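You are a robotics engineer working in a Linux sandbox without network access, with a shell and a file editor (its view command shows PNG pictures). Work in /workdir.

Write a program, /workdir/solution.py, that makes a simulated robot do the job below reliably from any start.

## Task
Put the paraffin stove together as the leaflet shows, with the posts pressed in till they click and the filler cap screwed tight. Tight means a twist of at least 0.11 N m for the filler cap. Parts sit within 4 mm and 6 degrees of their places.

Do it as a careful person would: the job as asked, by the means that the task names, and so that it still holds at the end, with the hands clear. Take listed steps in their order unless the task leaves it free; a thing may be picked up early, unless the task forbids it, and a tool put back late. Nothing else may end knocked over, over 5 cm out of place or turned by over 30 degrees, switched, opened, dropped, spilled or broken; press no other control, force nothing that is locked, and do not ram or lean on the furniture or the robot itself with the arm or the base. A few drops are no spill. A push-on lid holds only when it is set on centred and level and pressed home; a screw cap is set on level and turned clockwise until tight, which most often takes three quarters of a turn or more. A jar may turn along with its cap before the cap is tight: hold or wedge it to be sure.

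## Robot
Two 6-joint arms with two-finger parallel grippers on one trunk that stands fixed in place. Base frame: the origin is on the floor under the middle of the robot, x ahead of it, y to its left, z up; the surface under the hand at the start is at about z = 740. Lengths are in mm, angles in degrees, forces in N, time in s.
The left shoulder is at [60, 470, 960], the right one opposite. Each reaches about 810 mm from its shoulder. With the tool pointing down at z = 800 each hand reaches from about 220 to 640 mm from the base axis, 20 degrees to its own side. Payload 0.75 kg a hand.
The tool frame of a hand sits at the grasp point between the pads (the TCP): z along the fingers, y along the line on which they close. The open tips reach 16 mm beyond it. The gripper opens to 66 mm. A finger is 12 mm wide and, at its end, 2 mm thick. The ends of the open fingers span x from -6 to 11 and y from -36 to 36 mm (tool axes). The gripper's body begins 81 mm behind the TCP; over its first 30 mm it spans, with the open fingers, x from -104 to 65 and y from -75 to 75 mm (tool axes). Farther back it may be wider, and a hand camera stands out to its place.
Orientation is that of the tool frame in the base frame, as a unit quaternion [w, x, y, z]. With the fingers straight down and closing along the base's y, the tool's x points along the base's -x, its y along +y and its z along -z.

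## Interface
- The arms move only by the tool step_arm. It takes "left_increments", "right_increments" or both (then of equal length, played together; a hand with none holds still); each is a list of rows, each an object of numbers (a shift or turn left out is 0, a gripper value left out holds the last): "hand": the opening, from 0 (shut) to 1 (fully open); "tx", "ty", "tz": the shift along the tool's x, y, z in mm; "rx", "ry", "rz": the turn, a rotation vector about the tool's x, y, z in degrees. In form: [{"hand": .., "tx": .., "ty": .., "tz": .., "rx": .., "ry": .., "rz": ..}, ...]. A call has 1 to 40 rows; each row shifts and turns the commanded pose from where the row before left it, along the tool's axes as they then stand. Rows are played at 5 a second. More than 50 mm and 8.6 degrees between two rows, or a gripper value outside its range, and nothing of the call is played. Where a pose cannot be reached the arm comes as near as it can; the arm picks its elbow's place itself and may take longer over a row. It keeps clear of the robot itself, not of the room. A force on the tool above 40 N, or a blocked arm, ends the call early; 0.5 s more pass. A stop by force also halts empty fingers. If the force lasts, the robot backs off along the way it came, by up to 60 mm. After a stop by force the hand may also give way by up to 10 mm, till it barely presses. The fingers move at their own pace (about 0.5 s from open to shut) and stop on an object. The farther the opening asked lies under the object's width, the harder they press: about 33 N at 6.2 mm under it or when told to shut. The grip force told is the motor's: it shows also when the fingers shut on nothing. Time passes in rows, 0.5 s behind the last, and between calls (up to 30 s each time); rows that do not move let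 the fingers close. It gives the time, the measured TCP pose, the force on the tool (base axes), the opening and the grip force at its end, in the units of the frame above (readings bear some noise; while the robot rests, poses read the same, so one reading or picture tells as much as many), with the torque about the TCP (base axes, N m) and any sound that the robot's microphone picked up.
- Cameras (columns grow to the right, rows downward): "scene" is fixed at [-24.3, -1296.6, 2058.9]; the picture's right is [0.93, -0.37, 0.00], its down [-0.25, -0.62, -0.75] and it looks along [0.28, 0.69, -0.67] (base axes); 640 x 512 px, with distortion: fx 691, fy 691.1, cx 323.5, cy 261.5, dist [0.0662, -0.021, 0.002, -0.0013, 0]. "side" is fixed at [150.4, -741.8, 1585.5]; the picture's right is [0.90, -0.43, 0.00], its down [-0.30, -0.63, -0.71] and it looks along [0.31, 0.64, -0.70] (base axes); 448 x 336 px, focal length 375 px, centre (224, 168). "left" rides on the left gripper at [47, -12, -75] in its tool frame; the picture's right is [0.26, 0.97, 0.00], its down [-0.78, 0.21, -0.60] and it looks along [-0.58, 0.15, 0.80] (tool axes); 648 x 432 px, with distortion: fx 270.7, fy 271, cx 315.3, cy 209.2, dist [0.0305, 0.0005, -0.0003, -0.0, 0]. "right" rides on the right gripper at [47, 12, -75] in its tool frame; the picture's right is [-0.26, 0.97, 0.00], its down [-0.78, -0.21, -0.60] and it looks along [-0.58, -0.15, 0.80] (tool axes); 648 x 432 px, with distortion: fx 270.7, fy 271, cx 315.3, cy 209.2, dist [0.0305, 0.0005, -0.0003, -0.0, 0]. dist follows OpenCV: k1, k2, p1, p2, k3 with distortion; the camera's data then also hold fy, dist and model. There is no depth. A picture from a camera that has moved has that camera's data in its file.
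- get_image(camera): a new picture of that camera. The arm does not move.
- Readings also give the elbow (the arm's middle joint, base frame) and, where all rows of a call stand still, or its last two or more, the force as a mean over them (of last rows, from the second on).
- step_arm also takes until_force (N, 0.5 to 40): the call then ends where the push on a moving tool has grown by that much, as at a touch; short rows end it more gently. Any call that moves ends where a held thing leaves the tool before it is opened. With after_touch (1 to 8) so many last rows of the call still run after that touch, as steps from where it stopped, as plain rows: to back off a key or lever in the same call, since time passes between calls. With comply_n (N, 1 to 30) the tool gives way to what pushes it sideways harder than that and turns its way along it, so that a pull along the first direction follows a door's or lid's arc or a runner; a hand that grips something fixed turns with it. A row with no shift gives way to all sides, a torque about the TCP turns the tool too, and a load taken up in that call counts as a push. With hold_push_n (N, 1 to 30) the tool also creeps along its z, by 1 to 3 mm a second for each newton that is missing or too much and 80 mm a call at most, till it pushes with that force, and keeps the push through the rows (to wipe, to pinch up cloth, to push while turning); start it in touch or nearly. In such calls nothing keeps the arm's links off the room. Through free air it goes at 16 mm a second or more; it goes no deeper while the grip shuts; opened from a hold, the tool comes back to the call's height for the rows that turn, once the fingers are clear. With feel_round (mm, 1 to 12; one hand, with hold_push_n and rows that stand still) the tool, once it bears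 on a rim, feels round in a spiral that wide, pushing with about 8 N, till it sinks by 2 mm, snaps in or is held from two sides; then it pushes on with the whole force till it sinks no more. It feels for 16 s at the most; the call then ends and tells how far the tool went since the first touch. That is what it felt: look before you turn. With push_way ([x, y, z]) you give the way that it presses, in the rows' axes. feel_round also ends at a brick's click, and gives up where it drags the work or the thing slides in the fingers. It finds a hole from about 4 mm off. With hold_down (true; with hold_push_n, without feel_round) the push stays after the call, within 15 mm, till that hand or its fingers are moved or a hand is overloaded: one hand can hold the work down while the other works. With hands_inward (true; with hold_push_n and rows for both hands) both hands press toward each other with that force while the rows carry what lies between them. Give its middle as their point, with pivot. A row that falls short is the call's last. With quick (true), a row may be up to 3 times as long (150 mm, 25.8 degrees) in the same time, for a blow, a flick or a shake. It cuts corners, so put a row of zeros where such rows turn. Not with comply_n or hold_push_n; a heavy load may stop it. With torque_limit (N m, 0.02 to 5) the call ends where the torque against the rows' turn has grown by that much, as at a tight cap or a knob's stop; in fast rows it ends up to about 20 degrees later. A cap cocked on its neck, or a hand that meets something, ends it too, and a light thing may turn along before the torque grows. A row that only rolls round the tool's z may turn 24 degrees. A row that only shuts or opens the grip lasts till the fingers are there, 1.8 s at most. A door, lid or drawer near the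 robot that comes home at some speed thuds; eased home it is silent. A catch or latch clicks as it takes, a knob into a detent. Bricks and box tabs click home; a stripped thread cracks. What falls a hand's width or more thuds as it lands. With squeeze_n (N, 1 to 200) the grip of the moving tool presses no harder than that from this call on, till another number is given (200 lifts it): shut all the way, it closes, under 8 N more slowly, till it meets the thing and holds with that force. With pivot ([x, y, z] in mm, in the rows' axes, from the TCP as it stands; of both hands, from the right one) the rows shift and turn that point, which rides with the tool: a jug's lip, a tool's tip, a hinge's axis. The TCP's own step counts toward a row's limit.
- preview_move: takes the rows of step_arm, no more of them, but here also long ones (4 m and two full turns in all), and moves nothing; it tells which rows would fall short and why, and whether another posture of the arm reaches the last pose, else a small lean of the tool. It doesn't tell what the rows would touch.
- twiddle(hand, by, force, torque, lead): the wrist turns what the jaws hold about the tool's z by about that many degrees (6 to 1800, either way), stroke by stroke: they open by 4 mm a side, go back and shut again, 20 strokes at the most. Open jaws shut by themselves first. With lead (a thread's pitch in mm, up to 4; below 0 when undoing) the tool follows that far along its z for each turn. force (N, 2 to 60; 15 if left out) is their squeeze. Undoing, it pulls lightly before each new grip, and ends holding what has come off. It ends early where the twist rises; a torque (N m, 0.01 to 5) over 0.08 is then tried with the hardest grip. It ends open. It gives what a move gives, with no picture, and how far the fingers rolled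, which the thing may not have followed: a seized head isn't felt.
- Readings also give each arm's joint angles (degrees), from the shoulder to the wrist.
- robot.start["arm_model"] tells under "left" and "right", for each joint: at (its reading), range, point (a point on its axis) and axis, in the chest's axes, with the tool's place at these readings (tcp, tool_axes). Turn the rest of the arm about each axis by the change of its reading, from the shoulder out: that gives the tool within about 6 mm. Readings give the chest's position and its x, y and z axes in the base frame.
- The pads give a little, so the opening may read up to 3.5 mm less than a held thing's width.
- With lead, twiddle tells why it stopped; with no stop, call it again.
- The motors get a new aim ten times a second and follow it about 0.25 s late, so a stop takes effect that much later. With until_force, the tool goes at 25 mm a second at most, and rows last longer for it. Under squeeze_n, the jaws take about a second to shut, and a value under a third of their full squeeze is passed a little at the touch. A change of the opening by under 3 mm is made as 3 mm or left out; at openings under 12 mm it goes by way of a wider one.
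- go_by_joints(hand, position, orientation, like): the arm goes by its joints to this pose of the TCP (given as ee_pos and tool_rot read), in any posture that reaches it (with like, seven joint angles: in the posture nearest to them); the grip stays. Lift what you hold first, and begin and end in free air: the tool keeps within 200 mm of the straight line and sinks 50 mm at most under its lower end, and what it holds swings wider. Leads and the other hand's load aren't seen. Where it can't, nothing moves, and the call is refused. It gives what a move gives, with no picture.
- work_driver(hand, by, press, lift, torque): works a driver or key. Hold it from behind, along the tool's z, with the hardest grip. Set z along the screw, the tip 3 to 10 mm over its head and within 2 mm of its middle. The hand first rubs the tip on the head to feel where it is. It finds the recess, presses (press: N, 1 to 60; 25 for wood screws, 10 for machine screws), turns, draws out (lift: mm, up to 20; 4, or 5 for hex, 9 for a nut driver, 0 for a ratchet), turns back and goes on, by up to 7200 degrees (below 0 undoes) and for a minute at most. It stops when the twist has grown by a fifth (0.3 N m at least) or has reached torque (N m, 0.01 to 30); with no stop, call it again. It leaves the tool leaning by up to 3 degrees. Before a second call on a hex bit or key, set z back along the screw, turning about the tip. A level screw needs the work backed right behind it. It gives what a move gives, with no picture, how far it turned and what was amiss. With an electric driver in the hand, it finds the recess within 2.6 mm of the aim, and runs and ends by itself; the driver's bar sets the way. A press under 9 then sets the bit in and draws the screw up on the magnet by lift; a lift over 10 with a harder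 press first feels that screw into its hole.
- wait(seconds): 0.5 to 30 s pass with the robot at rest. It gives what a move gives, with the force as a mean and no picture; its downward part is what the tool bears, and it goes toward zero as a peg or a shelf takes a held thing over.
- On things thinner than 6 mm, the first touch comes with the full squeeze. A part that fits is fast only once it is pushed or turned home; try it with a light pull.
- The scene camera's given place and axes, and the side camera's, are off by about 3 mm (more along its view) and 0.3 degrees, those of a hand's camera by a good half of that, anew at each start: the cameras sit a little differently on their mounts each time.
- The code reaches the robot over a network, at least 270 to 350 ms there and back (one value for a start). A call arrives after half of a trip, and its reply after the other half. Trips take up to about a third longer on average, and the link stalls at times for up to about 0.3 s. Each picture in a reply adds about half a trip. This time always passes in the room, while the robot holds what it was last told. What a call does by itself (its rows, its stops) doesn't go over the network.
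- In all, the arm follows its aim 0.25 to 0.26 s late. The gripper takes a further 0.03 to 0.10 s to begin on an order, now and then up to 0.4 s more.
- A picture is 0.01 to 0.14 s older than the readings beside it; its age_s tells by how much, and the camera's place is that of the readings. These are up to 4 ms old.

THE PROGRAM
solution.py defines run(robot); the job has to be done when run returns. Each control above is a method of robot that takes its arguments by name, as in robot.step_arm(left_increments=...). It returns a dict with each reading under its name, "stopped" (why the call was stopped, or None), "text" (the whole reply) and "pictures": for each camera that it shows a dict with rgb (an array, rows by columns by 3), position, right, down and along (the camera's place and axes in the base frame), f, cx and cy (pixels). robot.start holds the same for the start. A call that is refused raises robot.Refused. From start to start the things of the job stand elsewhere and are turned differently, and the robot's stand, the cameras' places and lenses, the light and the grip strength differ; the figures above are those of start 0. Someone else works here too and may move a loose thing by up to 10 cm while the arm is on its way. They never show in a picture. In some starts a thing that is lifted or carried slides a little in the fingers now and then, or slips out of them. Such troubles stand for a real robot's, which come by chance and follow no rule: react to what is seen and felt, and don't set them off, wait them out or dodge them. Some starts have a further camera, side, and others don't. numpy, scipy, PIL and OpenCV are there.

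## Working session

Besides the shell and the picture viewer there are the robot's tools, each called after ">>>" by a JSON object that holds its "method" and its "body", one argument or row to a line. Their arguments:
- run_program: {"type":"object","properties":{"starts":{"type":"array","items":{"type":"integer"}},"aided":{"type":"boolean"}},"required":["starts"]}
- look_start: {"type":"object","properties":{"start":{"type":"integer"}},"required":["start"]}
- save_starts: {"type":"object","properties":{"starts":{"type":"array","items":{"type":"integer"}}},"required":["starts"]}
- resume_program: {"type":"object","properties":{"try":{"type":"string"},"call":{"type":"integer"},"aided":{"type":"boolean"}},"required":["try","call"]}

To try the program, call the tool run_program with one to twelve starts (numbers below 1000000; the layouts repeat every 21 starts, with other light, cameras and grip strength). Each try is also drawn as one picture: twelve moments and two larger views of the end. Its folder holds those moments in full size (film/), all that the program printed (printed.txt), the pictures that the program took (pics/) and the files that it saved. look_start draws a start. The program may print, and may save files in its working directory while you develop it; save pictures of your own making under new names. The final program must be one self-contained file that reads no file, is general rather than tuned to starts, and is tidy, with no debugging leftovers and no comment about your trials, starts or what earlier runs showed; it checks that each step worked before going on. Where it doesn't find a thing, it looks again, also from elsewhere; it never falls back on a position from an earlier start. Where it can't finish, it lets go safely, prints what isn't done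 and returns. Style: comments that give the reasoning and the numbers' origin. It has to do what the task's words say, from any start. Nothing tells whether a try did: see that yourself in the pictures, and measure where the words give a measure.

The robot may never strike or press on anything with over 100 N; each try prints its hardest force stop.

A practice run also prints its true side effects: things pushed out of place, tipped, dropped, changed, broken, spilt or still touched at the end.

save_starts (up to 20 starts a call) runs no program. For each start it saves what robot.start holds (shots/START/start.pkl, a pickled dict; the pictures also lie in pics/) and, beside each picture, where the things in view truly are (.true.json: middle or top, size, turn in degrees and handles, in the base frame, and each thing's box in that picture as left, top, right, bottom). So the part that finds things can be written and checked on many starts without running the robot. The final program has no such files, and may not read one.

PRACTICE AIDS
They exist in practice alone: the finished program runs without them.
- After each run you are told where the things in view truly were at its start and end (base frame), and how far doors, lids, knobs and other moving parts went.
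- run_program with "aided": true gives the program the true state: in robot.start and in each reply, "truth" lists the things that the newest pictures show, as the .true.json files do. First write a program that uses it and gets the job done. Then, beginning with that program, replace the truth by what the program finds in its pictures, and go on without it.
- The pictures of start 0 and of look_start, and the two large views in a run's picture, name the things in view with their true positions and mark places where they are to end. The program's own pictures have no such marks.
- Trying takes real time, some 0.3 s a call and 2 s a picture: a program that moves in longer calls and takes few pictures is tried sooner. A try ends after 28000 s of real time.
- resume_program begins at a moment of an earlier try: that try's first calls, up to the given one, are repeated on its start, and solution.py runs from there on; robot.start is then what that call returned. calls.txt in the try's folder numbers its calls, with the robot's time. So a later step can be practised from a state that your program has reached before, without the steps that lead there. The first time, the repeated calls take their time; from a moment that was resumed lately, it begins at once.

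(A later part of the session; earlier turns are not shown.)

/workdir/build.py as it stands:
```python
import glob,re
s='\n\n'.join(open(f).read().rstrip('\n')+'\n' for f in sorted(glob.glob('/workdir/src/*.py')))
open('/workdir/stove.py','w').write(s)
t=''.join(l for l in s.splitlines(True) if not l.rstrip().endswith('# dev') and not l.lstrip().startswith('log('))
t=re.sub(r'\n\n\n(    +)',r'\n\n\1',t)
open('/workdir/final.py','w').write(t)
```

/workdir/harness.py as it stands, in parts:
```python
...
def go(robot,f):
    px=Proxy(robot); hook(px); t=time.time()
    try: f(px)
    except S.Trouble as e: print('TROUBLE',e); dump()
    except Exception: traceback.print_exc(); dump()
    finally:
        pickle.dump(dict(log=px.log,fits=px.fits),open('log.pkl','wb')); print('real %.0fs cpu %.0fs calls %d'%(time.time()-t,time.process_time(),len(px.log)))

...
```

```bash
cd /workdir && sed -n 1,260p src/g_hands.py
```

```text
# ---------------------------------------------------------------- finding, planning, taking and setting down

log = print  # dev
BACK = 55.0
# How far (sigmas) a thing may sit off the planned grip or slide in it, may have been nudged on the
# table, and may move as it is let go or as it falls.
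HELD = np.array([2.0, 0.7, 2.0, 1.5, 3.0, 1.5])
SLID = np.array([6, 0.8, 6, 4, 8, 3])
NUDGED = np.array([6, 6, 0, 0, 0, 3])
DROPPED = np.array([5, 5, 8, 4, 4, 4])
FALLEN = np.array([10, 10, 8, 8, 8, 6])


class Part(NamedTuple):
    """How to handle a part. Heights are those of its foot over its seat."""
    grips: list      # tool poses in the part's frame
    opening: float   # of the fingers on the way in
    width: float     # between the shut fingers
    squeeze: float
    release: float   # opening to let go
    hover: float     # high enough to come in from the side
    entry: float     # where it begins to be guided
    play: float      # how far off it may be there
    watch: float     # from how far the other hand looks on; 0 if it need not
    stop: float = -3.0
    push: float = 0.0
    fallen: list = ()    # grips for when it lies on its side
    deep: bool = False   # the fingers feel their way down, to get all the hold that there is
    tips: bool = False   # it tips in the grip before a snag can be felt


class Hands(Bench):
    """Handles things."""

    # -- keeping clear

    def clearance(self, arm, pose, opening=None, ignore=(), load=True):
        """How far the hand at this pose, with what it holds, keeps from all else (up to 40 mm)."""
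        fingers = apply(pose, finger_points(arm.opening if opening is None else opening))
        rest = apply(pose, arm.body)
        if arm.held and load:
            # What is held by its edge may sag by 9 degrees.
            held = apply(pose @ arm.held.relative(), arm.held.shape.points())
            held[:, 2] -= 0.15 * norm(held[:, :2] - pose[:2, 3], axis=1)
            rest = np.vstack([rest, held])
        points = np.vstack([fingers, rest])
        least = min(40.0, (rest if self.table in ignore else points)[:, 2].min() - self.table.pose()[2, 3])
        # The robot's own platform ends at x = 190 and z = 835; on it each arm has a round foot.
        least = min(least, np.maximum(points[:, 0] - 190, points[:, 2] - 835).min() - 5,
                    norm(points[:, :2] - arm.base[:2, 3], axis=1).min() - 110)
        for thing in self.known([arm.held]):
            local = apply(inv(thing.pose()), rest if thing in ignore else points)
            near = (norm(local[:, :2], axis=1) < thing.shape.radius + least) & (local[:, 2] < thing.shape.top + least)
            if near.any():
                least = min(least, thing.shape.gap(local[near]).min())
        if self.other(arm) in ignore:
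            return least
        # The other hand's points lie farther apart, hence the allowance.
        return min(least, self.other(arm).outside().query(points, distance_upper_bound=70)[0].min() - 20)

    def raised(self, arm, pose, height):
        """The pose lifted to this height, and drawn in as far as the arm's reach asks."""
        pose = shift(z=height - pose[2, 3]) @ pose
        back = shift(*polar(-10, arm.heading(pose[:3, 3])))
        for _ in range(15):
            q = arm.solve(pose)
            if q[2] < 22 or q[4] > 115:
                pose = back @ pose
        return pose

    def free_way(self, arm, goal, opening, margin):
        """Poses that lead to the goal, straight or else over everything. The way has to keep the margin,
        except near its ends, where there may be less room."""
        start = arm.pose()
        ends = [(pose[:3, 3], self.clearance(arm, pose, opening)) for pose in (start, goal)]

        def is_clear(q):
            pose = arm.pose(q=q)
            need = min([margin] + [room - 3 + margin * norm(pose[:3, 3] - place) / 80 for place, room in ends])
            # The wrist's joints end at 126 and 175 degrees.
            return q[4] < 124 and abs(q[5]) < 170 and self.clearance(arm, pose, opening) >= need

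        heights = np.arange(max(start[2, 3], goal[2, 3]), 1200, 30)
        ways = [[goal]] + [[self.raised(arm, start, height), self.raised(arm, goal, height), goal] for height in heights]
        return next((way for way in ways if all(map(is_clear, arm.route(way, 25)))), None)

    def go_home(self, arm, first=True):
        """A hand that holds something keeps it level."""
        home = self.home(arm)
        if arm.held:
            swing = arm.heading(home[:3, 3]) - arm.heading(arm.pose()[:3, 3])
            home[:3, :3] = (turn('z', swing) @ arm.pose())[:3, :3]
        self.travel(arm, home, None if arm.held else OPEN, first)

    def travel(self, arm, goal, width=None, first=True):
        """Go to a pose. If there is no way, the other hand makes room."""
        if not arm.anchored:
            arm.jump(arm.pose())
        opening = max(arm.opening, width or 0)
        way = self.free_way(arm, goal, opening, 20)
        if not way and first:
            log('making room for', arm.name)
            self.go_home(self.other(arm), first=False)
            way = self.free_way(arm, goal, opening, 20)
        way = way or self.free_way(arm, goal, opening, 6)
        if not way:
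            raise Trouble(f'the {arm.name} hand has no free way')
        arm.move(*way, width=width)

    def ease(self, arm, poses, opening, ignore=()):
        """How well the arm can work at the first pose, coming by the others: the room round the hand,
        less a little for a stretched elbow, a straight wrist and rolled joints."""
        if not all(arm.can_reach(pose) for pose in poses):
            return -np.inf
        q = arm.solve(poses[0])
        strain = 0.12 * max(0, 65 - q[2]) + 0.2 * max(0, 28 - q[4]) + 0.04 * abs(q[3]) + 0.02 * abs(q[5])
        return min(12, *(self.clearance(arm, pose, opening, ignore, load=False) for pose in poses)) - strain

    def best_beside(self, arm, options, opening, taken, ignore=()):
        """Of several (cost, pose), the best pose that keeps away from the points that the other hand takes."""
        taken, hand = cKDTree(taken), np.vstack([arm.body, finger_points(opening)])

        def merit(option):
            cost, pose = option
            room = taken.query(apply(pose, hand))[0].min() - 50
            return min(self.ease(arm, [pose], opening, (self.other(arm), *ignore)), room) - cost

        return max(options, key=merit)[1]

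    def hidden(self, eye, points):
        """The share of these points that the stove hides from an eye."""
        distance = norm(points - eye, axis=1)
        rays = (points - eye) / distance[:, None]
        depths = [thing.shape.cast(apply(inv(thing.pose()), eye), rays @ thing.pose()[:3, :3])[0]
                  for thing in self.known() if thing is self.tank or (thing.parent is self.tank and thing.shape.radius > 40)]
        return np.mean(np.min(depths, axis=0) < distance)

    def watch(self, arm, thing, part, seat, put):
        """Put a hand where its camera has a good view of the other hand setting a part down."""
        # The tank has to stay in the picture too.
        target = np.minimum(apply(seat.pose(), (0, 0, part.entry + 20)), (np.inf, np.inf, TABLE_HEIGHT + 145))
        busy = np.vstack([apply(put, np.vstack([self.other(arm).body, finger_points(part.opening)])),
                          apply(seat.pose(), thing.shape.points())])
        taken = np.vstack([busy + (0, 0, z) for z in np.linspace(max(part.stop, 0), part.hover + 20, 4)])
        options = [(0.03 * more + 0.02 * abs(swing), self.viewpoint(arm, target, arm.heading(target) + swing, lean, part.watch + more, row=20))
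                   for more in (0, 30, 60, 100) for lean in (50, 42, 34, 26) for swing in (0, -12, 12, -24, 24, -36, 36)]
        here = arm.pose()
        seen = apply(inv(here), target) - arm.mount[:3, 3]
        if norm(seen) < part.watch + 100 and seen @ turn('y', -20)[:3, 2] > 0.95 * norm(seen):
            options.append((0.03 * (norm(seen) - part.watch) - 4, here))
        wanted = apply(shift(z=part.hover) @ seat.pose(), lattice((-12, -12, 0), (12, 12, thing.shape.top), 40))
        options = [(cost + 12 * self.hidden(apply(pose, arm.mount[:3, 3]), wanted), pose) for cost, pose in options if arm.can_reach(pose)]
        # What did not work out is looked at from somewhere else.
        options = [(cost + 4 * self.attempt * self.random.random(), pose) for cost, pose in options]
        pose = self.best_beside(arm, options, OPEN, taken)
        if pose is not here:
            self.travel(arm, pose, width=OPEN)

    # -- finding

    def spots(self, views, thing, around, reach, rest=UPRIGHT):
        """Guesses from searching the table in these pictures."""
        guesses = []
        for view in views:
            pose = self.spot(view, thing, around, reach, rest)
            if pose is not None:
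                seat = self.on_table(view.pose() @ self.turned(view, thing, pose) @ inv(rest))
                guesses.append(Guess(seat, STANDING, rest))
        return guesses

    def overview(self, arm, place, swing=0, height=0):
        target = np.r_[place[:2], TABLE_HEIGHT + height]
        poses = (self.viewpoint(arm, target, arm.heading(target) + swing, lean, 370, row=24) for lean in range(0, 50, 5))
        pose = next((pose for pose in poses if arm.can_reach(pose) and self.clearance(arm, pose, OPEN, [self.other(arm)]) > 20), None)
        if pose is None:
            return []
        self.travel(arm, pose, width=OPEN)
        return [self.photo(arm)]

    def survey(self, arm, things):
        """Find the things on one arm's side of the table, the large ones first."""
        views = [view for x, y in ((340, 90), (370, 320), (600, 400), (600, 220))
                 for view in self.overview(arm, (x, y * arm.side))]
        for thing in sorted(things, key=lambda thing: -thing.shape.radius):
            self.weigh(views, thing, self.spots(views, thing, (480, 250 * arm.side), 420), 2 * PROOF)

    def clear_hands(self):
        """Lift the hands straight up, and take them aside."""
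        for arm in (self.left, self.right):
            if not arm.anchored:
                arm.jump(arm.pose())
            if arm.pose()[2, 3] < 1000:
                arm.move(self.raised(arm, arm.pose(), 1010), speed=24)
        for arm in (self.left, self.right):
            self.go_home(arm)

    def find(self, thing, seat=None):
        """Search for a lost thing from several sides: where it was last, then over the whole table. A part
        may have fallen back, into its seat, straight down on anything, or over."""
        self.clear_hands()
        places = [(x, y) for x in (360, 580) for y in (-380, -190, 0, 190, 380)]
        guesses = [Guess(known, DROPPED) for known in (thing.origin, seat) if known and known.parent.is_known()]
        if thing.parent:
            last = thing.pose()
            places = [last[:2, 3]] + sorted(places, key=lambda place: norm(place - last[:2, 3]))
            guesses += [Guess(self.on_table(last, height), FALLEN) for height in np.arange(0, last[2, 3] - TABLE_HEIGHT + 5, 18)]
        for place in places:
            arm = self.left if place[1] > 0 else self.right
            arm = self.other(arm) if arm.held else arm
            # As long as the stove is lost, the hand keeps above it.
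            views = [view for swing in (25, 0, -25) for view in self.overview(arm, place, swing, 90 * self.tank.lost)]
            guesses += self.spots(views, thing, place, 220)
            if thing.origin and thing.shape.top > thing.shape.radius:
                guesses += self.spots(views, thing, place, 220, thing.shape.lying())
            if views and self.weigh(views, thing, guesses, 4 * PROOF):
                return
            guesses = []
        raise Trouble(f'the {thing.name} was not found')

    def lose(self, thing):
        thing.put(self.table, inv(self.table.pose()) @ thing.pose(), np.zeros(6))
        thing.lost = True

    def confirm(self, views, thing, nudge):
        if not self.sight(views, thing, nudge):
            self.lose(thing)
            raise Trouble(f'the {thing.name} is not where it should be')

    # -- taking and setting down

    def best_hold(self, arm, base, period, grip, opening, back, ignore=()):
        """Of the like ways to hold a thing that has this period, the ease and tool pose of the best."""
        poses = [base @ turn('z', angle) @ grip for angle in np.arange(0, 360, period or 10)]
        return max(((self.ease(arm, [pose, shift(z=40) @ pose, pose @ shift(z=-back)], opening, ignore), pose) for pose in poses),
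                   key=lambda entry: entry[0])

    def plan(self, arm, thing, part, seat):
        """The arm and grip that suit both ends best, with the tool's poses for taking and setting down."""
        grips, period = (part.fallen, 360) if thing.lies() else (part.grips, thing.period)
        for arm in (arm, self.other(arm)):
            options, ignore, rise = [(-np.inf, None, None)], [thing, self.table, self.other(arm)], shift(z=max(part.stop, 0))
            for grip in grips:
                first, take = self.best_hold(arm, thing.pose(), period, grip, part.opening, BACK, ignore)
                second, put = self.best_hold(arm, rise @ seat.pose(), thing.period, grip, part.release, 0, ignore)
                options.append((min(first, second) + 0.2 * (first + second), take, inv(rise) @ put))
            merit, take, put = max(options, key=lambda option: option[0])
            log('plan', thing.name, arm.name, round(merit, 1), *(() if take is None else (180 - tilt(take).round(), arm.solve(take).round(), arm.solve(put).round())))
            if merit > -10:
                return arm, take, put
        raise Trouble(f'there is no way to handle the {thing.name}')

    def approach(self, arm, thing, part, grip):
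        """Look at a thing from just behind the grip."""
        self.travel(arm, thing.pose() @ grip @ shift(z=-BACK), width=part.opening)
        views = [self.photo(arm)]
        if thing.parent is self.table:
            self.confirm(views, thing, NUDGED)
        else:
            self.confirm(views, thing.parent, NUDGED)
            self.confirm(views, thing, DROPPED / 3)
```

```bash
cd /workdir && sed -n 260,500p src/g_hands.py
```

```text
            self.confirm(views, thing, DROPPED / 3)

    def take(self, arm, thing, part, grip):
        """Close in on a thing, and lift it if the fingers find its width."""
        pose = thing.pose() @ grip
        if part.deep or (thing.shape.is_rod and thing.lies()):
            arm.move(shift(z=12) @ pose, speed=20)
            arm.settle(shift(z=12) @ pose, 1.5)
            self.touch(arm, pose[:3, 3])
            # Fingers that shut fast while they bear on something dig in.
            arm.relax()
            arm.grip(0, squeeze_n=7)
        else:
            arm.move(pose, speed=24)
            arm.settle(pose, 2.5)
        arm.grip(0, squeeze_n=part.squeeze)
        log('grasp', to_six(inv(pose) @ arm.pose())[:3], 'opening', arm.opening, self.scores(2))
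        if not max(part.width - 4, 0.5) < arm.opening < part.width + 3:
            arm.relax(part.opening)
            arm.move(pose @ shift(z=-BACK))
            raise Trouble(f'the fingers missed the {thing.name}')
        # The fingers centre the thing between them and line it up with their faces.
        local = inv(arm.pose()) @ thing.pose()
        thing.put(arm, np.eye(4), HELD, inv(to_pose(to_six(local @ grip) * (0, 1, 0, 1, 0, 1))) @ local)
        arm.held, arm.least_opening = thing, max(arm.opening - 3, 0.3 * arm.opening)
        arm.move(shift(z=50) @ arm.pose(), speed=14)
        if part.tips:
            # How it hangs has to be known before it is carried over anything.
            self.sight([self.photo(arm)], thing, SLID)
            log('hangs', self.belief.x[thing.index], self.scores(2))

    def aim(self, arm, seat, height, near):
        """The tool pose that brings what it holds so high over a seat, turned most like a given pose."""
        thing = arm.held
        yaw = bearing((inv(seat.pose()) @ near @ thing.relative())[:, 0])
        yaw -= wrap(yaw, thing.period) if thing.period else 0
        return seat.pose() @ turn('z', yaw) @ shift(z=height) @ inv(thing.relative())

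    def offset(self, thing, seat):
        return (inv(seat.pose()) @ thing.pose())[:3, 3]

    def look(self, arm, part):
        """Pictures of the work, in which the tank has to be where it was."""
        views = [self.photo(eye) for eye in ([self.other(arm), arm] if part.watch else [arm])]
        self.confirm(views, self.tank, NUDGED / 2)
        return views

    def measure(self, arm, part):
        """Find how the held thing sits in the fingers. At worst it has swung far round between them."""
        views, thing = self.look(arm, part), arm.held
        swings = [Guess(Seat(arm, turn('y', angle)), SLID, thing.relative()) for angle in range(-48, 49, 12) if angle]
        seen = self.sight(views, thing, SLID) or self.weigh(views, thing, swings, 3 * PROOF)
        log('held', arm.held.name, self.belief.x[arm.held.index], self.scores(4), to_six(self.tank.pose())[[0, 1, 5]])
        if not seen:
            raise Trouble(f'the {arm.held.name} does not show in the fingers')

    def lower(self, arm, part, seat):
        """Lower the held thing in steps, centred while it is above the entry, till it is down to the
        stop or meets resistance. Gives how high it is then."""
        thing, waits = arm.held, 0
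        trace = []  # dev
        arm.move(self.aim(arm, seat, part.entry + 16, arm.pose()), speed=10)
        arm.sink(4)
        free_force = arm.force[2]
        for step in range(40):
            x, y, z = self.offset(thing, seat)
            trace.append(f'{x:.1f},{y:.1f},{z - part.entry:.1f}' + (f'/{arm.force[2] - free_force:.0f}' if arm.force[2] - free_force > 2 else ''))  # dev
            if z > part.entry + 2:
                free_force += 0.5 * np.clip(arm.force[2] - free_force, -2, 1)
            if z < part.stop + 1.5 or arm.force[2] - free_force > 4.5:
                break
            down = 3 if z > part.entry - 4 else np.clip(z - max(part.stop, 3), 3, 20)
            if np.hypot(x, y) > part.play and part.entry < z < part.entry + 8 and waits < 6:
                down, waits = 0.7, waits + 1
            aside = seat.pose()[:2, :2] @ (x, y) * (-0.7 if z > part.entry - 1 else -0.4)
            if part.tips and 2.5 < z < part.entry - 2.5:
                # Circling lets it slip off a rim or a spigot's flat tip.
                down, aside = 2, aside + polar(1.5, 100 * step)[:2]
            trace[-1] += f'y{wrap(bearing((inv(seat.pose()) @ thing.pose())[:, 0]), thing.period):.1f}' if thing.period else ''  # dev
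            arm.sink(down, arm.sideways(thing.pose()[:3, 3], aside))
        log('  lower', ' '.join(trace), 'z', round(z, 1), 'tilt', tilt(thing.pose()).round(1), arm.force)
        return z

    def touch(self, arm, point):
        """Sink toward a point, and past it, till the fingers meet something. Gives the force read before."""
        arm.sink(4)
        free_force = arm.force[2]
        for _ in range(14):
            if arm.force[2] - free_force > 3.5:
                break
            tcp = arm.pose()[:3, 3]
            arm.sink(np.clip(tcp[2] - point[2], 2, 4), arm.sideways(tcp, 0.6 * (point - tcp)[:2]))
        return free_force

    def bear_down(self, arm, point, force, done=lambda: False):
        """Press down by degrees, up to this reading, keeping the TCP over a point."""
        for _ in range(20):
            if done() or arm.force[2] > force:
                return
            tcp = arm.pose()[:3, 3]
            log('   press', tcp - point, tilt(arm.pose()).round(1), arm.force, arm.heard.split())
            arm.press(4, tcp, arm.sideways(tcp, 0.5 * (point - tcp)[:2]))

    def set_down(self, arm, part, seat, put):
        self.travel(arm, self.aim(arm, seat, part.hover, put))
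        if part.watch:
            self.watch(self.other(arm), arm.held, part, seat, put)
        self.measure(arm, part)
        if part.hover > part.entry + 40:
            arm.move(self.aim(arm, seat, part.hover, put))
            arm.move(self.aim(arm, seat, 36, put), speed=12)
            self.measure(arm, part)
        arm.heard = ''
        is_in = self.lower(arm, part, seat) < max(part.stop, 0) + (9 if part.push else 4)
        if part.tips:
            self.measure(arm, part)
            # It will drop home once its highest side is well past the entry.
            rise = arm.held.shape.radius * np.sin(np.radians(tilt(inv(seat.pose()) @ arm.held.pose())))
            is_in = self.offset(arm.held, seat)[2] + rise < part.entry - 3.5
            log('  highest side', self.offset(arm.held, seat), round(rise, 1))
        if part.push:
            if is_in:
                self.bear_down(arm, self.aim(arm, seat, 0, put)[:3, 3], part.push, arm.has_clicked)
            log('pressed', arm.force, self.offset(arm.held, seat), arm.heard.split())
            is_in = arm.held.clicked = arm.has_clicked()
        if not is_in:
            arm.move(self.aim(arm, seat, part.hover, put), speed=12)
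            raise Trouble(f'the {arm.held.name} did not go in')

    def settle_in(self, thing, seat):
        yaw = bearing((inv(seat.pose()) @ thing.pose())[:, 0])
        thing.put(seat.parent, seat.frame @ turn('z', yaw), (0.7, 0.7, 1, 0.5, 0.5, 1))

    def let_go(self, arm, opening, seat):
        """Open and withdraw upward. What was let go above its seat is expected to slide down."""
        thing, arm.held = arm.held, None
        self.settle_in(thing, seat)
        arm.relax(opening)
        arm.move(shift(z=45) @ arm.pose(), speed=16)

    def put_back(self, arm):
        """Set what a hand holds down where it came from, by feel."""
        pose = arm.held.origin.pose() @ inv(arm.held.relative())
        self.travel(arm, shift(z=40) @ pose)
        self.touch(arm, pose[:3, 3])
        self.let_go(arm, min(arm.opening + 12, OPEN), arm.held.origin)

    def is_seated(self, thing, seat):
        """The task allows 4 mm and 6 degrees; measuring takes about a quarter of that."""
        pose = inv(seat.pose()) @ thing.pose()
        return norm(pose[:3, 3]) < 3 and tilt(pose) < 4.5 and not (thing.period and abs(wrap(bearing(pose[:, 0]), thing.period)) > 4.5)

    def verify(self, arm, thing, part, seat):
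        self.confirm(self.look(arm, part), thing, DROPPED)
        log('check', thing.name, to_six(inv(seat.pose()) @ thing.pose()), self.scores(4))
        if not self.is_seated(thing, seat):
            raise Trouble(f'the {thing.name} is not seated')

    def pick_up(self, arm, thing, part, seat):
        """Gives the arm that now holds the thing and the tool's pose for setting it down, or no arm if a
        close look shows that it is in its seat after all."""
        if thing.parent is not seat.parent and not thing.origin:
            thing.origin = Seat(thing.parent, thing.relative())
        arm, take, put = self.plan(arm, thing, part, seat)
        grip = inv(thing.pose()) @ take
        if part.watch:
            self.watch(self.other(arm), thing, part, seat, put)
        self.approach(arm, thing, part, grip)
        if self.is_seated(thing, seat) and not part.push:
            self.settle_in(thing, seat)
            return None, put
        self.take(arm, thing, part, grip)
        return arm, put

    def fit(self, arm, thing, part, seat):
        """Bring a part to its seat, from wherever an earlier attempt has left it."""
        if thing.clicked and thing.parent is seat.parent:
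            return
        for base in (self.tank, thing.parent):
            if base in self.things and base.lost:
                self.find(base)
        if thing.lost:
            self.find(thing, seat)
        # What tips in the grip slides a little at each snag, and needs a fresh grip in the end.
        if thing.parent in (self.left, self.right) and part.tips and self.attempt % 4 == 3:
            self.put_back(thing.parent)
        if thing.parent in (self.left, self.right):
            arm = thing.parent
            put = self.best_hold(arm, shift(z=max(part.stop, 0)) @ seat.pose(), thing.period, inv(thing.relative()),
                                 part.release, 0, [self.other(arm)])[1]
        else:
            arm, put = self.pick_up(arm, thing, part, seat)
        if arm:
            self.set_down(arm, part, seat, put)
            self.let_go(arm, part.release, seat)
            if not thing.clicked:
                self.verify(arm, thing, part, seat)

    def recover(self):
        """After a stop: see what is still in the hands, and lift them clear."""
        for arm in (self.left, self.right):
            if not arm.anchored:
                arm.read(self.robot.wait(seconds=1))
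                if arm.held and arm.opening < arm.least_opening:
                    self.lose(arm.held)
                    arm.held = None
                arm.jump(arm.pose())
                if not arm.held and arm.opening > 2:
                    arm.grip(min(arm.opening + 10, OPEN))
                arm.move(self.raised(arm, arm.pose(), arm.pose()[2, 3] + 30), speed=14)

    def persist(self, action, *arguments, attempts=8):
        for self.attempt in range(attempts):
            try:
                if self.attempt:
                    self.recover()
                return action(*arguments)
            except Trouble as trouble:
                if self.attempt + 1 == attempts:
                    raise
                print(f'Trying again, as {trouble}.')

    def finish(self):
        """Leave nothing in the hands, and the hands clear."""
        for arm in (self.left, self.right):
            if arm.held:
                self.put_back(arm)
        self.clear_hands()
```

```bash
cd /workdir && cat dry.py fake.py off.py lg.py rep.sh
```

```text
# kinematic dry run of the whole job with perfect arms and sight
from fake import *
import sys,traceback
S.log=lambda *a:None
W=[]
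def patch(B):
    def follow(s,path,width=None):
        P=np.array([s.q]+list(path)); j=np.abs(np.diff(P,axis=0)).max()
        if j>25 or P[:,4].min()<4 or np.abs(P[:,5]).max()>165 or np.abs(P[:,3]).max()>120 or P[:,2].min()<12 or P[:,4].max()>122: W.append((s.name,s.held and s.held.name,'jump',round(j),'lo',P.min(0).round(),'hi',P.max(0).round()))
        s.q=s.command=path[-1]
        if width is not None: s.opening=width
    S.Arm.follow=follow
    def jump(s,pose): s.q=s.command=s.solve(pose); s.anchored=True
    S.Arm.jump=jump
    S.Arm.settle=lambda *a:None
    def relax(s,width=None):
        if width is not None: s.opening=width
    S.Arm.relax=relax
    def grip(s,w,**k): s.opening=CUR[0].width-1 if w==0 else w
    S.Arm.grip=grip
    S.Arm.has_clicked=lambda s:True
    H=S.Assembly
    H.photo=lambda *a:None; H.sight=lambda *a,**k:True; H.scores=lambda *a:0
    def touch(s,arm,point): arm.move(S.shift(*(point-arm.pose()[:3,3]))@arm.pose()); arm.force=np.array([0,0,20.]); return 0
    H.touch=touch; H.bear_down=lambda *a:None
    def lower(s,arm,part,seat): arm.move(s.aim(arm,seat,max(part.stop,0),arm.pose())); return max(part.stop,0)
    H.lower=lower
    def tighten(s):
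        arm,holder,seat=s.left,s.right,S.Seat(s.tank,S.shift(*S.NECK[:2],57.3)); grip=S.pointing((0,0,23),0,0,-20)
        s.travel(arm,S.shift(z=40)@seat.pose()@grip,width=42); s.hold_tank(holder,seat.pose()@grip@S.turn('z',20)); arm.move(seat.pose()@grip)
        arm.move(S.shift(z=45)@arm.pose()); holder.move(S.shift(z=40)@holder.pose())
    H.tighten_cap=tighten
CUR=[None]; f0=S.Assembly.fit; p0=S.Assembly.plan; M={}
def fit(s,arm,thing,part,seat): CUR[0]=part; return f0(s,arm,thing,part,seat)
S.Assembly.fit=fit
def lg(*a):
    if a[0]=='plan': M[a[1]]=min(M.get(a[1],(99,)),(a[3],a[2][0]))
S.log=lg
def dry(k,moved=None,rng=None):
    B=bench(k); patch(B); W.clear(); M.clear()
    for th,xy in ((B.cap,(310,120)),(B.posts,(620,440)),(B.wicks,(600,250))):
        if th.lost: th.put(B.table,S.shift(*xy)@S.turn('z',rng.uniform(-25,25)),np.zeros(6))
    note=''
    if moved:
        th=getattr(B,moved)
        for _ in range(200):
            d=S.polar(rng.uniform(30,100),rng.uniform(0,360)); p=S.shift(*d)@th.pose()@S.turn('z',rng.uniform(-30,30))
            if B.is_vacant(th,p) and p[0,3]-th.shape.radius>200: th.put(B.table,S.inv(B.table.pose())@p,np.zeros(6)); note=f'{moved} to {p[:2,3]}'; break
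    try:
        for name,step in B.steps()[1:]: step()
        B.clear_hands(); r='ok'
    except S.Trouble as e: r='TROUBLE '+str(e)
    print(k,note,r,{n[:9]:v for n,v in M.items() if v[0]<3 and not (n=='pot support' and v[0]>-3)},flush=True)
    for w in W: print('      ',*w)
if __name__=='__main__':
    rng=np.random.default_rng(int(sys.argv[1]))
    for k in range(int(sys.argv[1]),21,2): dry(k,rng.choice(sys.argv[2:]) if sys.argv[2:] else None,rng)
import pickle,json,glob,numpy as np,stove as S
np.set_printoptions(precision=1,suppress=True,linewidth=200)
def truth(k):
    T={}
    for f in sorted(glob.glob(f'/workdir/shots/{k}/pics/*.true.json')):
        for t in json.load(open(f))['things']: T[(t['name'],tuple(t['centre']))]=t
    return list(T.values())
def bench(k):
    class R: start=pickle.load(open(f'/workdir/shots/{k}/start.pkl','rb')); fits=[]
    B=S.Assembly(R); T={t['name']:t for t in truth(k)}
    for th,n,dy in ((B.tank,'stove tank',90),(B.cap,'filler cap',0),(B.plate,'drip plate',90),(B.wicks,'wick block',90),(B.posts,'post block',90),(B.narrow,'narrow sleeve',0),(B.wide,'wide sleeve',0),(B.jacket,'heat jacket',0),(B.spreader,'flame spreader',0),(B.support,'pot support',90)):
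        if n in T: t=T[n]; th.put(B.table,S.shift(*t['centre'][:2])@S.turn('z',t['yaw']+dy),np.zeros(6))
    A=truth(k); w=[t for t in A if t['name']=='wick']; p=[t for t in A if t['name']=='post']
    if len(w)==8: B.wicks.put(B.table,S.shift(*np.mean([t['centre'][:2] for t in w],0))@S.turn('z',w[0]['yaw']+90),np.zeros(6))
    if p: B.posts.put(B.table,S.shift(*p[0]['centre'][:2])@S.turn('z',p[0]['yaw']+90),np.zeros(6))
    for a in (B.left,B.right): a.q=a.solve(B.home(a))
    return B
def seat(B,th,z,x=0,y=0): th.put(B.tank,S.shift(x,y,z),np.zeros(6))
# offline: a bench from a pickle, views from a run's pictures
from lg import *
import harness
def bench(run,name):
    class Rb: fits=[]
    return harness.load(Rb,run,name)
def view(B,R,n):
    e=R.pc[n-1]; arm=B.left if e[1]['camera']=='left' else B.right
    i=[k for k,x in enumerate(R.log) if x is e][0]
    for a in (B.left,B.right):
        r=next(x[2] for x in R.log[i::-1] if a.name+'_ee_pos' in x[2]); x,c=B.belief.x.copy(),B.belief.cov.copy(); a.read(r)
    p=R.picture(n); arm.read_camera(S.camera_pose(p)); v=S.View(p,arm,B.other(arm)); v.n=n; return v
def draw(v,shape,pose,col=(255,0,255),im=None):
    im=np.ascontiguousarray(v.image[...,::-1].clip(0,255).astype(np.uint8)) if im is None else im
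    for u in S.Edges(v,shape,pose).pixels: cv2.circle(im,(int(u[0]*16),int(u[1]*16)),10,col,-1,cv2.LINE_AA,4)
    return im
import pickle,glob,cv2,numpy as np,stove as S
from mont import mont
np.set_printoptions(precision=2,suppress=True,linewidth=200)
def rundir(r): return sorted(glob.glob(f'/workdir/runs/{r}*'))[0]
class Run:
    def __init__(s,r):
        s.d=rundir(r); D=pickle.load(open(s.d+'/log.pkl','rb')); s.log=D['log']; s.fits=D['fits']; s.D=D
        s.pc=[e for e in s.log if e[0]=='get_image']; f=sorted(glob.glob(s.d+'/pics/*.png')); s.files=f[len(f)-len(s.pc):]
    def bgr(s,n): return cv2.imread(s.files[n-1])
    def picture(s,n):
        e=s.pc[n-1]; p=dict(e[2]['pictures'][e[1]['camera']]); p['rgb']=s.bgr(n)[...,::-1].copy(); return p
    def view(s,n,free=None):
        class A:
            q=None; opening=66; belief=S.Belief(); mount=np.eye(4); mount_errors=belief.add(np.zeros(6))
            def pose(s,x=None,q=None): return S.shift(0,0,0)
        h=S.View.hide; S.View.hide=lambda *a:None; v=S.View(s.picture(n),A(),A()); S.View.hide=h
        if free is not None: v.free=np.unpackbits(free).reshape(v.free.shape).astype(np.float32)
        return v
    def show(s,f,size=420,pose=None,prior=True,full=False,draw=True):
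        v=s.view(f['n'],f['free']); T=f['pose']@S.to_pose(f['change']) if pose is None else pose
        E=S.Edges(v,f['shape'],T,f['others']); E0=S.Edges(v,f['shape'],f['pose'],f['others'])
        uv=np.vstack([E.pixels,E0.pixels]) 
        if not len(uv) or full: uv=np.array([[0,0],[648,432.]])
        c=(uv.max(0)+uv.min(0))/2; hw=max((uv.max(0)-uv.min(0)).max()/2*(1 if full else 1.1)+(0 if full else 8),35)
        k=size/2/hw; M=np.array([[k,0,size/2-k*c[0]],[0,k,size/2-k*c[1]]]); im=cv2.warpAffine(s.bgr(f['n']),M,(size,size),flags=cv2.INTER_CUBIC)
        for e,col in ([(E0,(255,255,0))] if prior else [])+[(E,(255,0,255))]:
            for u in (e.pixels@M[:,:2].T+M[:,2]) if draw else (): cv2.circle(im,(int(u[0]*16),int(u[1]*16)),13,col,-1,cv2.LINE_AA,4)
        cv2.putText(im,f"{f['n']} {f['arm'][0]} {f['name']} {f['score']:.2f}",(4,14),0,.5,(0,255,255),1); return im
#!/bin/bash
# short report of runs
for d in /workdir/runs/$1*; do echo "#### $d"; grep -i 'Trying\|TROUBLE\|Error\|Traceback\|== saved\|^real\|stopped\|thud\|crack\|pop\|Stopped\|not clear\|put together' $d/printed.txt | grep -v "^stopped" | cut -c1-${2:-150} | awk '/== saved/{printf "%s@%s ",$3,$6; next} {print}'; done
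```

```bash
cd /workdir && python3 build.py && (timeout 500 python3 dry.py 0 > /tmp/d0.txt 2>&1 & timeout 500 python3 dry.py 1 > /tmp/d1.txt 2>&1; wait); cat /tmp/d0.txt /tmp/d1.txt | cut -c1-220
```

```text
0  ok {'heat jack': (np.float64(1.4), 'r')}
2  ok {'heat jack': (np.float64(1.1), 'r'), 'post': (np.float64(-0.8), 'l')}
4  ok {'heat jack': (np.float64(2.3), 'r')}
6  ok {'heat jack': (np.float64(2.3), 'r')}
8  ok {'wide slee': (np.float64(2.0), 'r'), 'heat jack': (np.float64(-0.1), 'r'), 'post': (np.float64(1.3), 'l')}
       right wide sleeve jump 8 lo [ -5.  40.  12.   0.  58. -97.] hi [44. 64. 68. 43. 83. -0.]
       right wide sleeve jump 0 lo [44. 64. 12.  0. 67. -0.] hi [44. 64. 12.  0. 67. -0.]
       right wide sleeve jump 4 lo [44. 60. 12.  0. 51. -0.] hi [44. 64. 31.  0. 67. -0.]
10  ok {'wide slee': (np.float64(2.7), 'r'), 'heat jack': (np.float64(0.9), 'r'), 'post': (np.float64(2.6), 'l')}
12  ok {'heat jack': (np.float64(1.6), 'r'), 'post': (np.float64(2.5), 'l')}
14  ok {'heat jack': (np.float64(1.6), 'r'), 'post': (np.float64(-5.0), 'l')}
       left post jump 28 lo [ -34.   44.   34.  -38.   15. -107.] hi [-22.  62.  68.  63.  75.  48.]
16  ok {'wide slee': (np.float64(2.3), 'r'), 'heat jack': (np.float64(0.3), 'r'), 'post': (np.float64(1.1), 'l')}
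18  ok {'heat jack': (np.float64(2.3), 'r')}
20  ok {'heat jack': (np.float64(1.7), 'r')}
1  ok {'heat jack': (np.float64(2.6), 'r'), 'post': (np.float64(2.6), 'l')}
3  ok {'heat jack': (np.float64(0.9), 'r'), 'post': (np.float64(0.8), 'l')}
5  ok {'heat jack': (np.float64(2.1), 'r')}
7  ok {'wide slee': (np.float64(2.6), 'r'), 'heat jack': (np.float64(0.6), 'r')}
9  ok {'heat jack': (np.float64(2.7), 'r')}
11  ok {'wide slee': (np.float64(2.4), 'r'), 'heat jack': (np.float64(0.4), 'r'), 'post': (np.float64(0.1), 'l')}
13  ok {'wide slee': (np.float64(2.9), 'r'), 'heat jack': (np.float64(0.9), 'r')}
15  ok {'heat jack': (np.float64(1.5), 'r'), 'post': (np.float64(-0.4), 'l')}
17  ok {'heat jack': (np.float64(2.4), 'r')}
19  ok {'heat jack': (np.float64(1.4), 'r'), 'post': (np.float64(2.7), 'l')}
```

```bash
cd /workdir && cat > solution.py <<'E'
import sys; sys.path.insert(0,'/workdir')
import harness
def run(robot): harness.go(robot,harness.whole)
E
cp solution.py whole_wrapper.py
```

```text
(no output)
```

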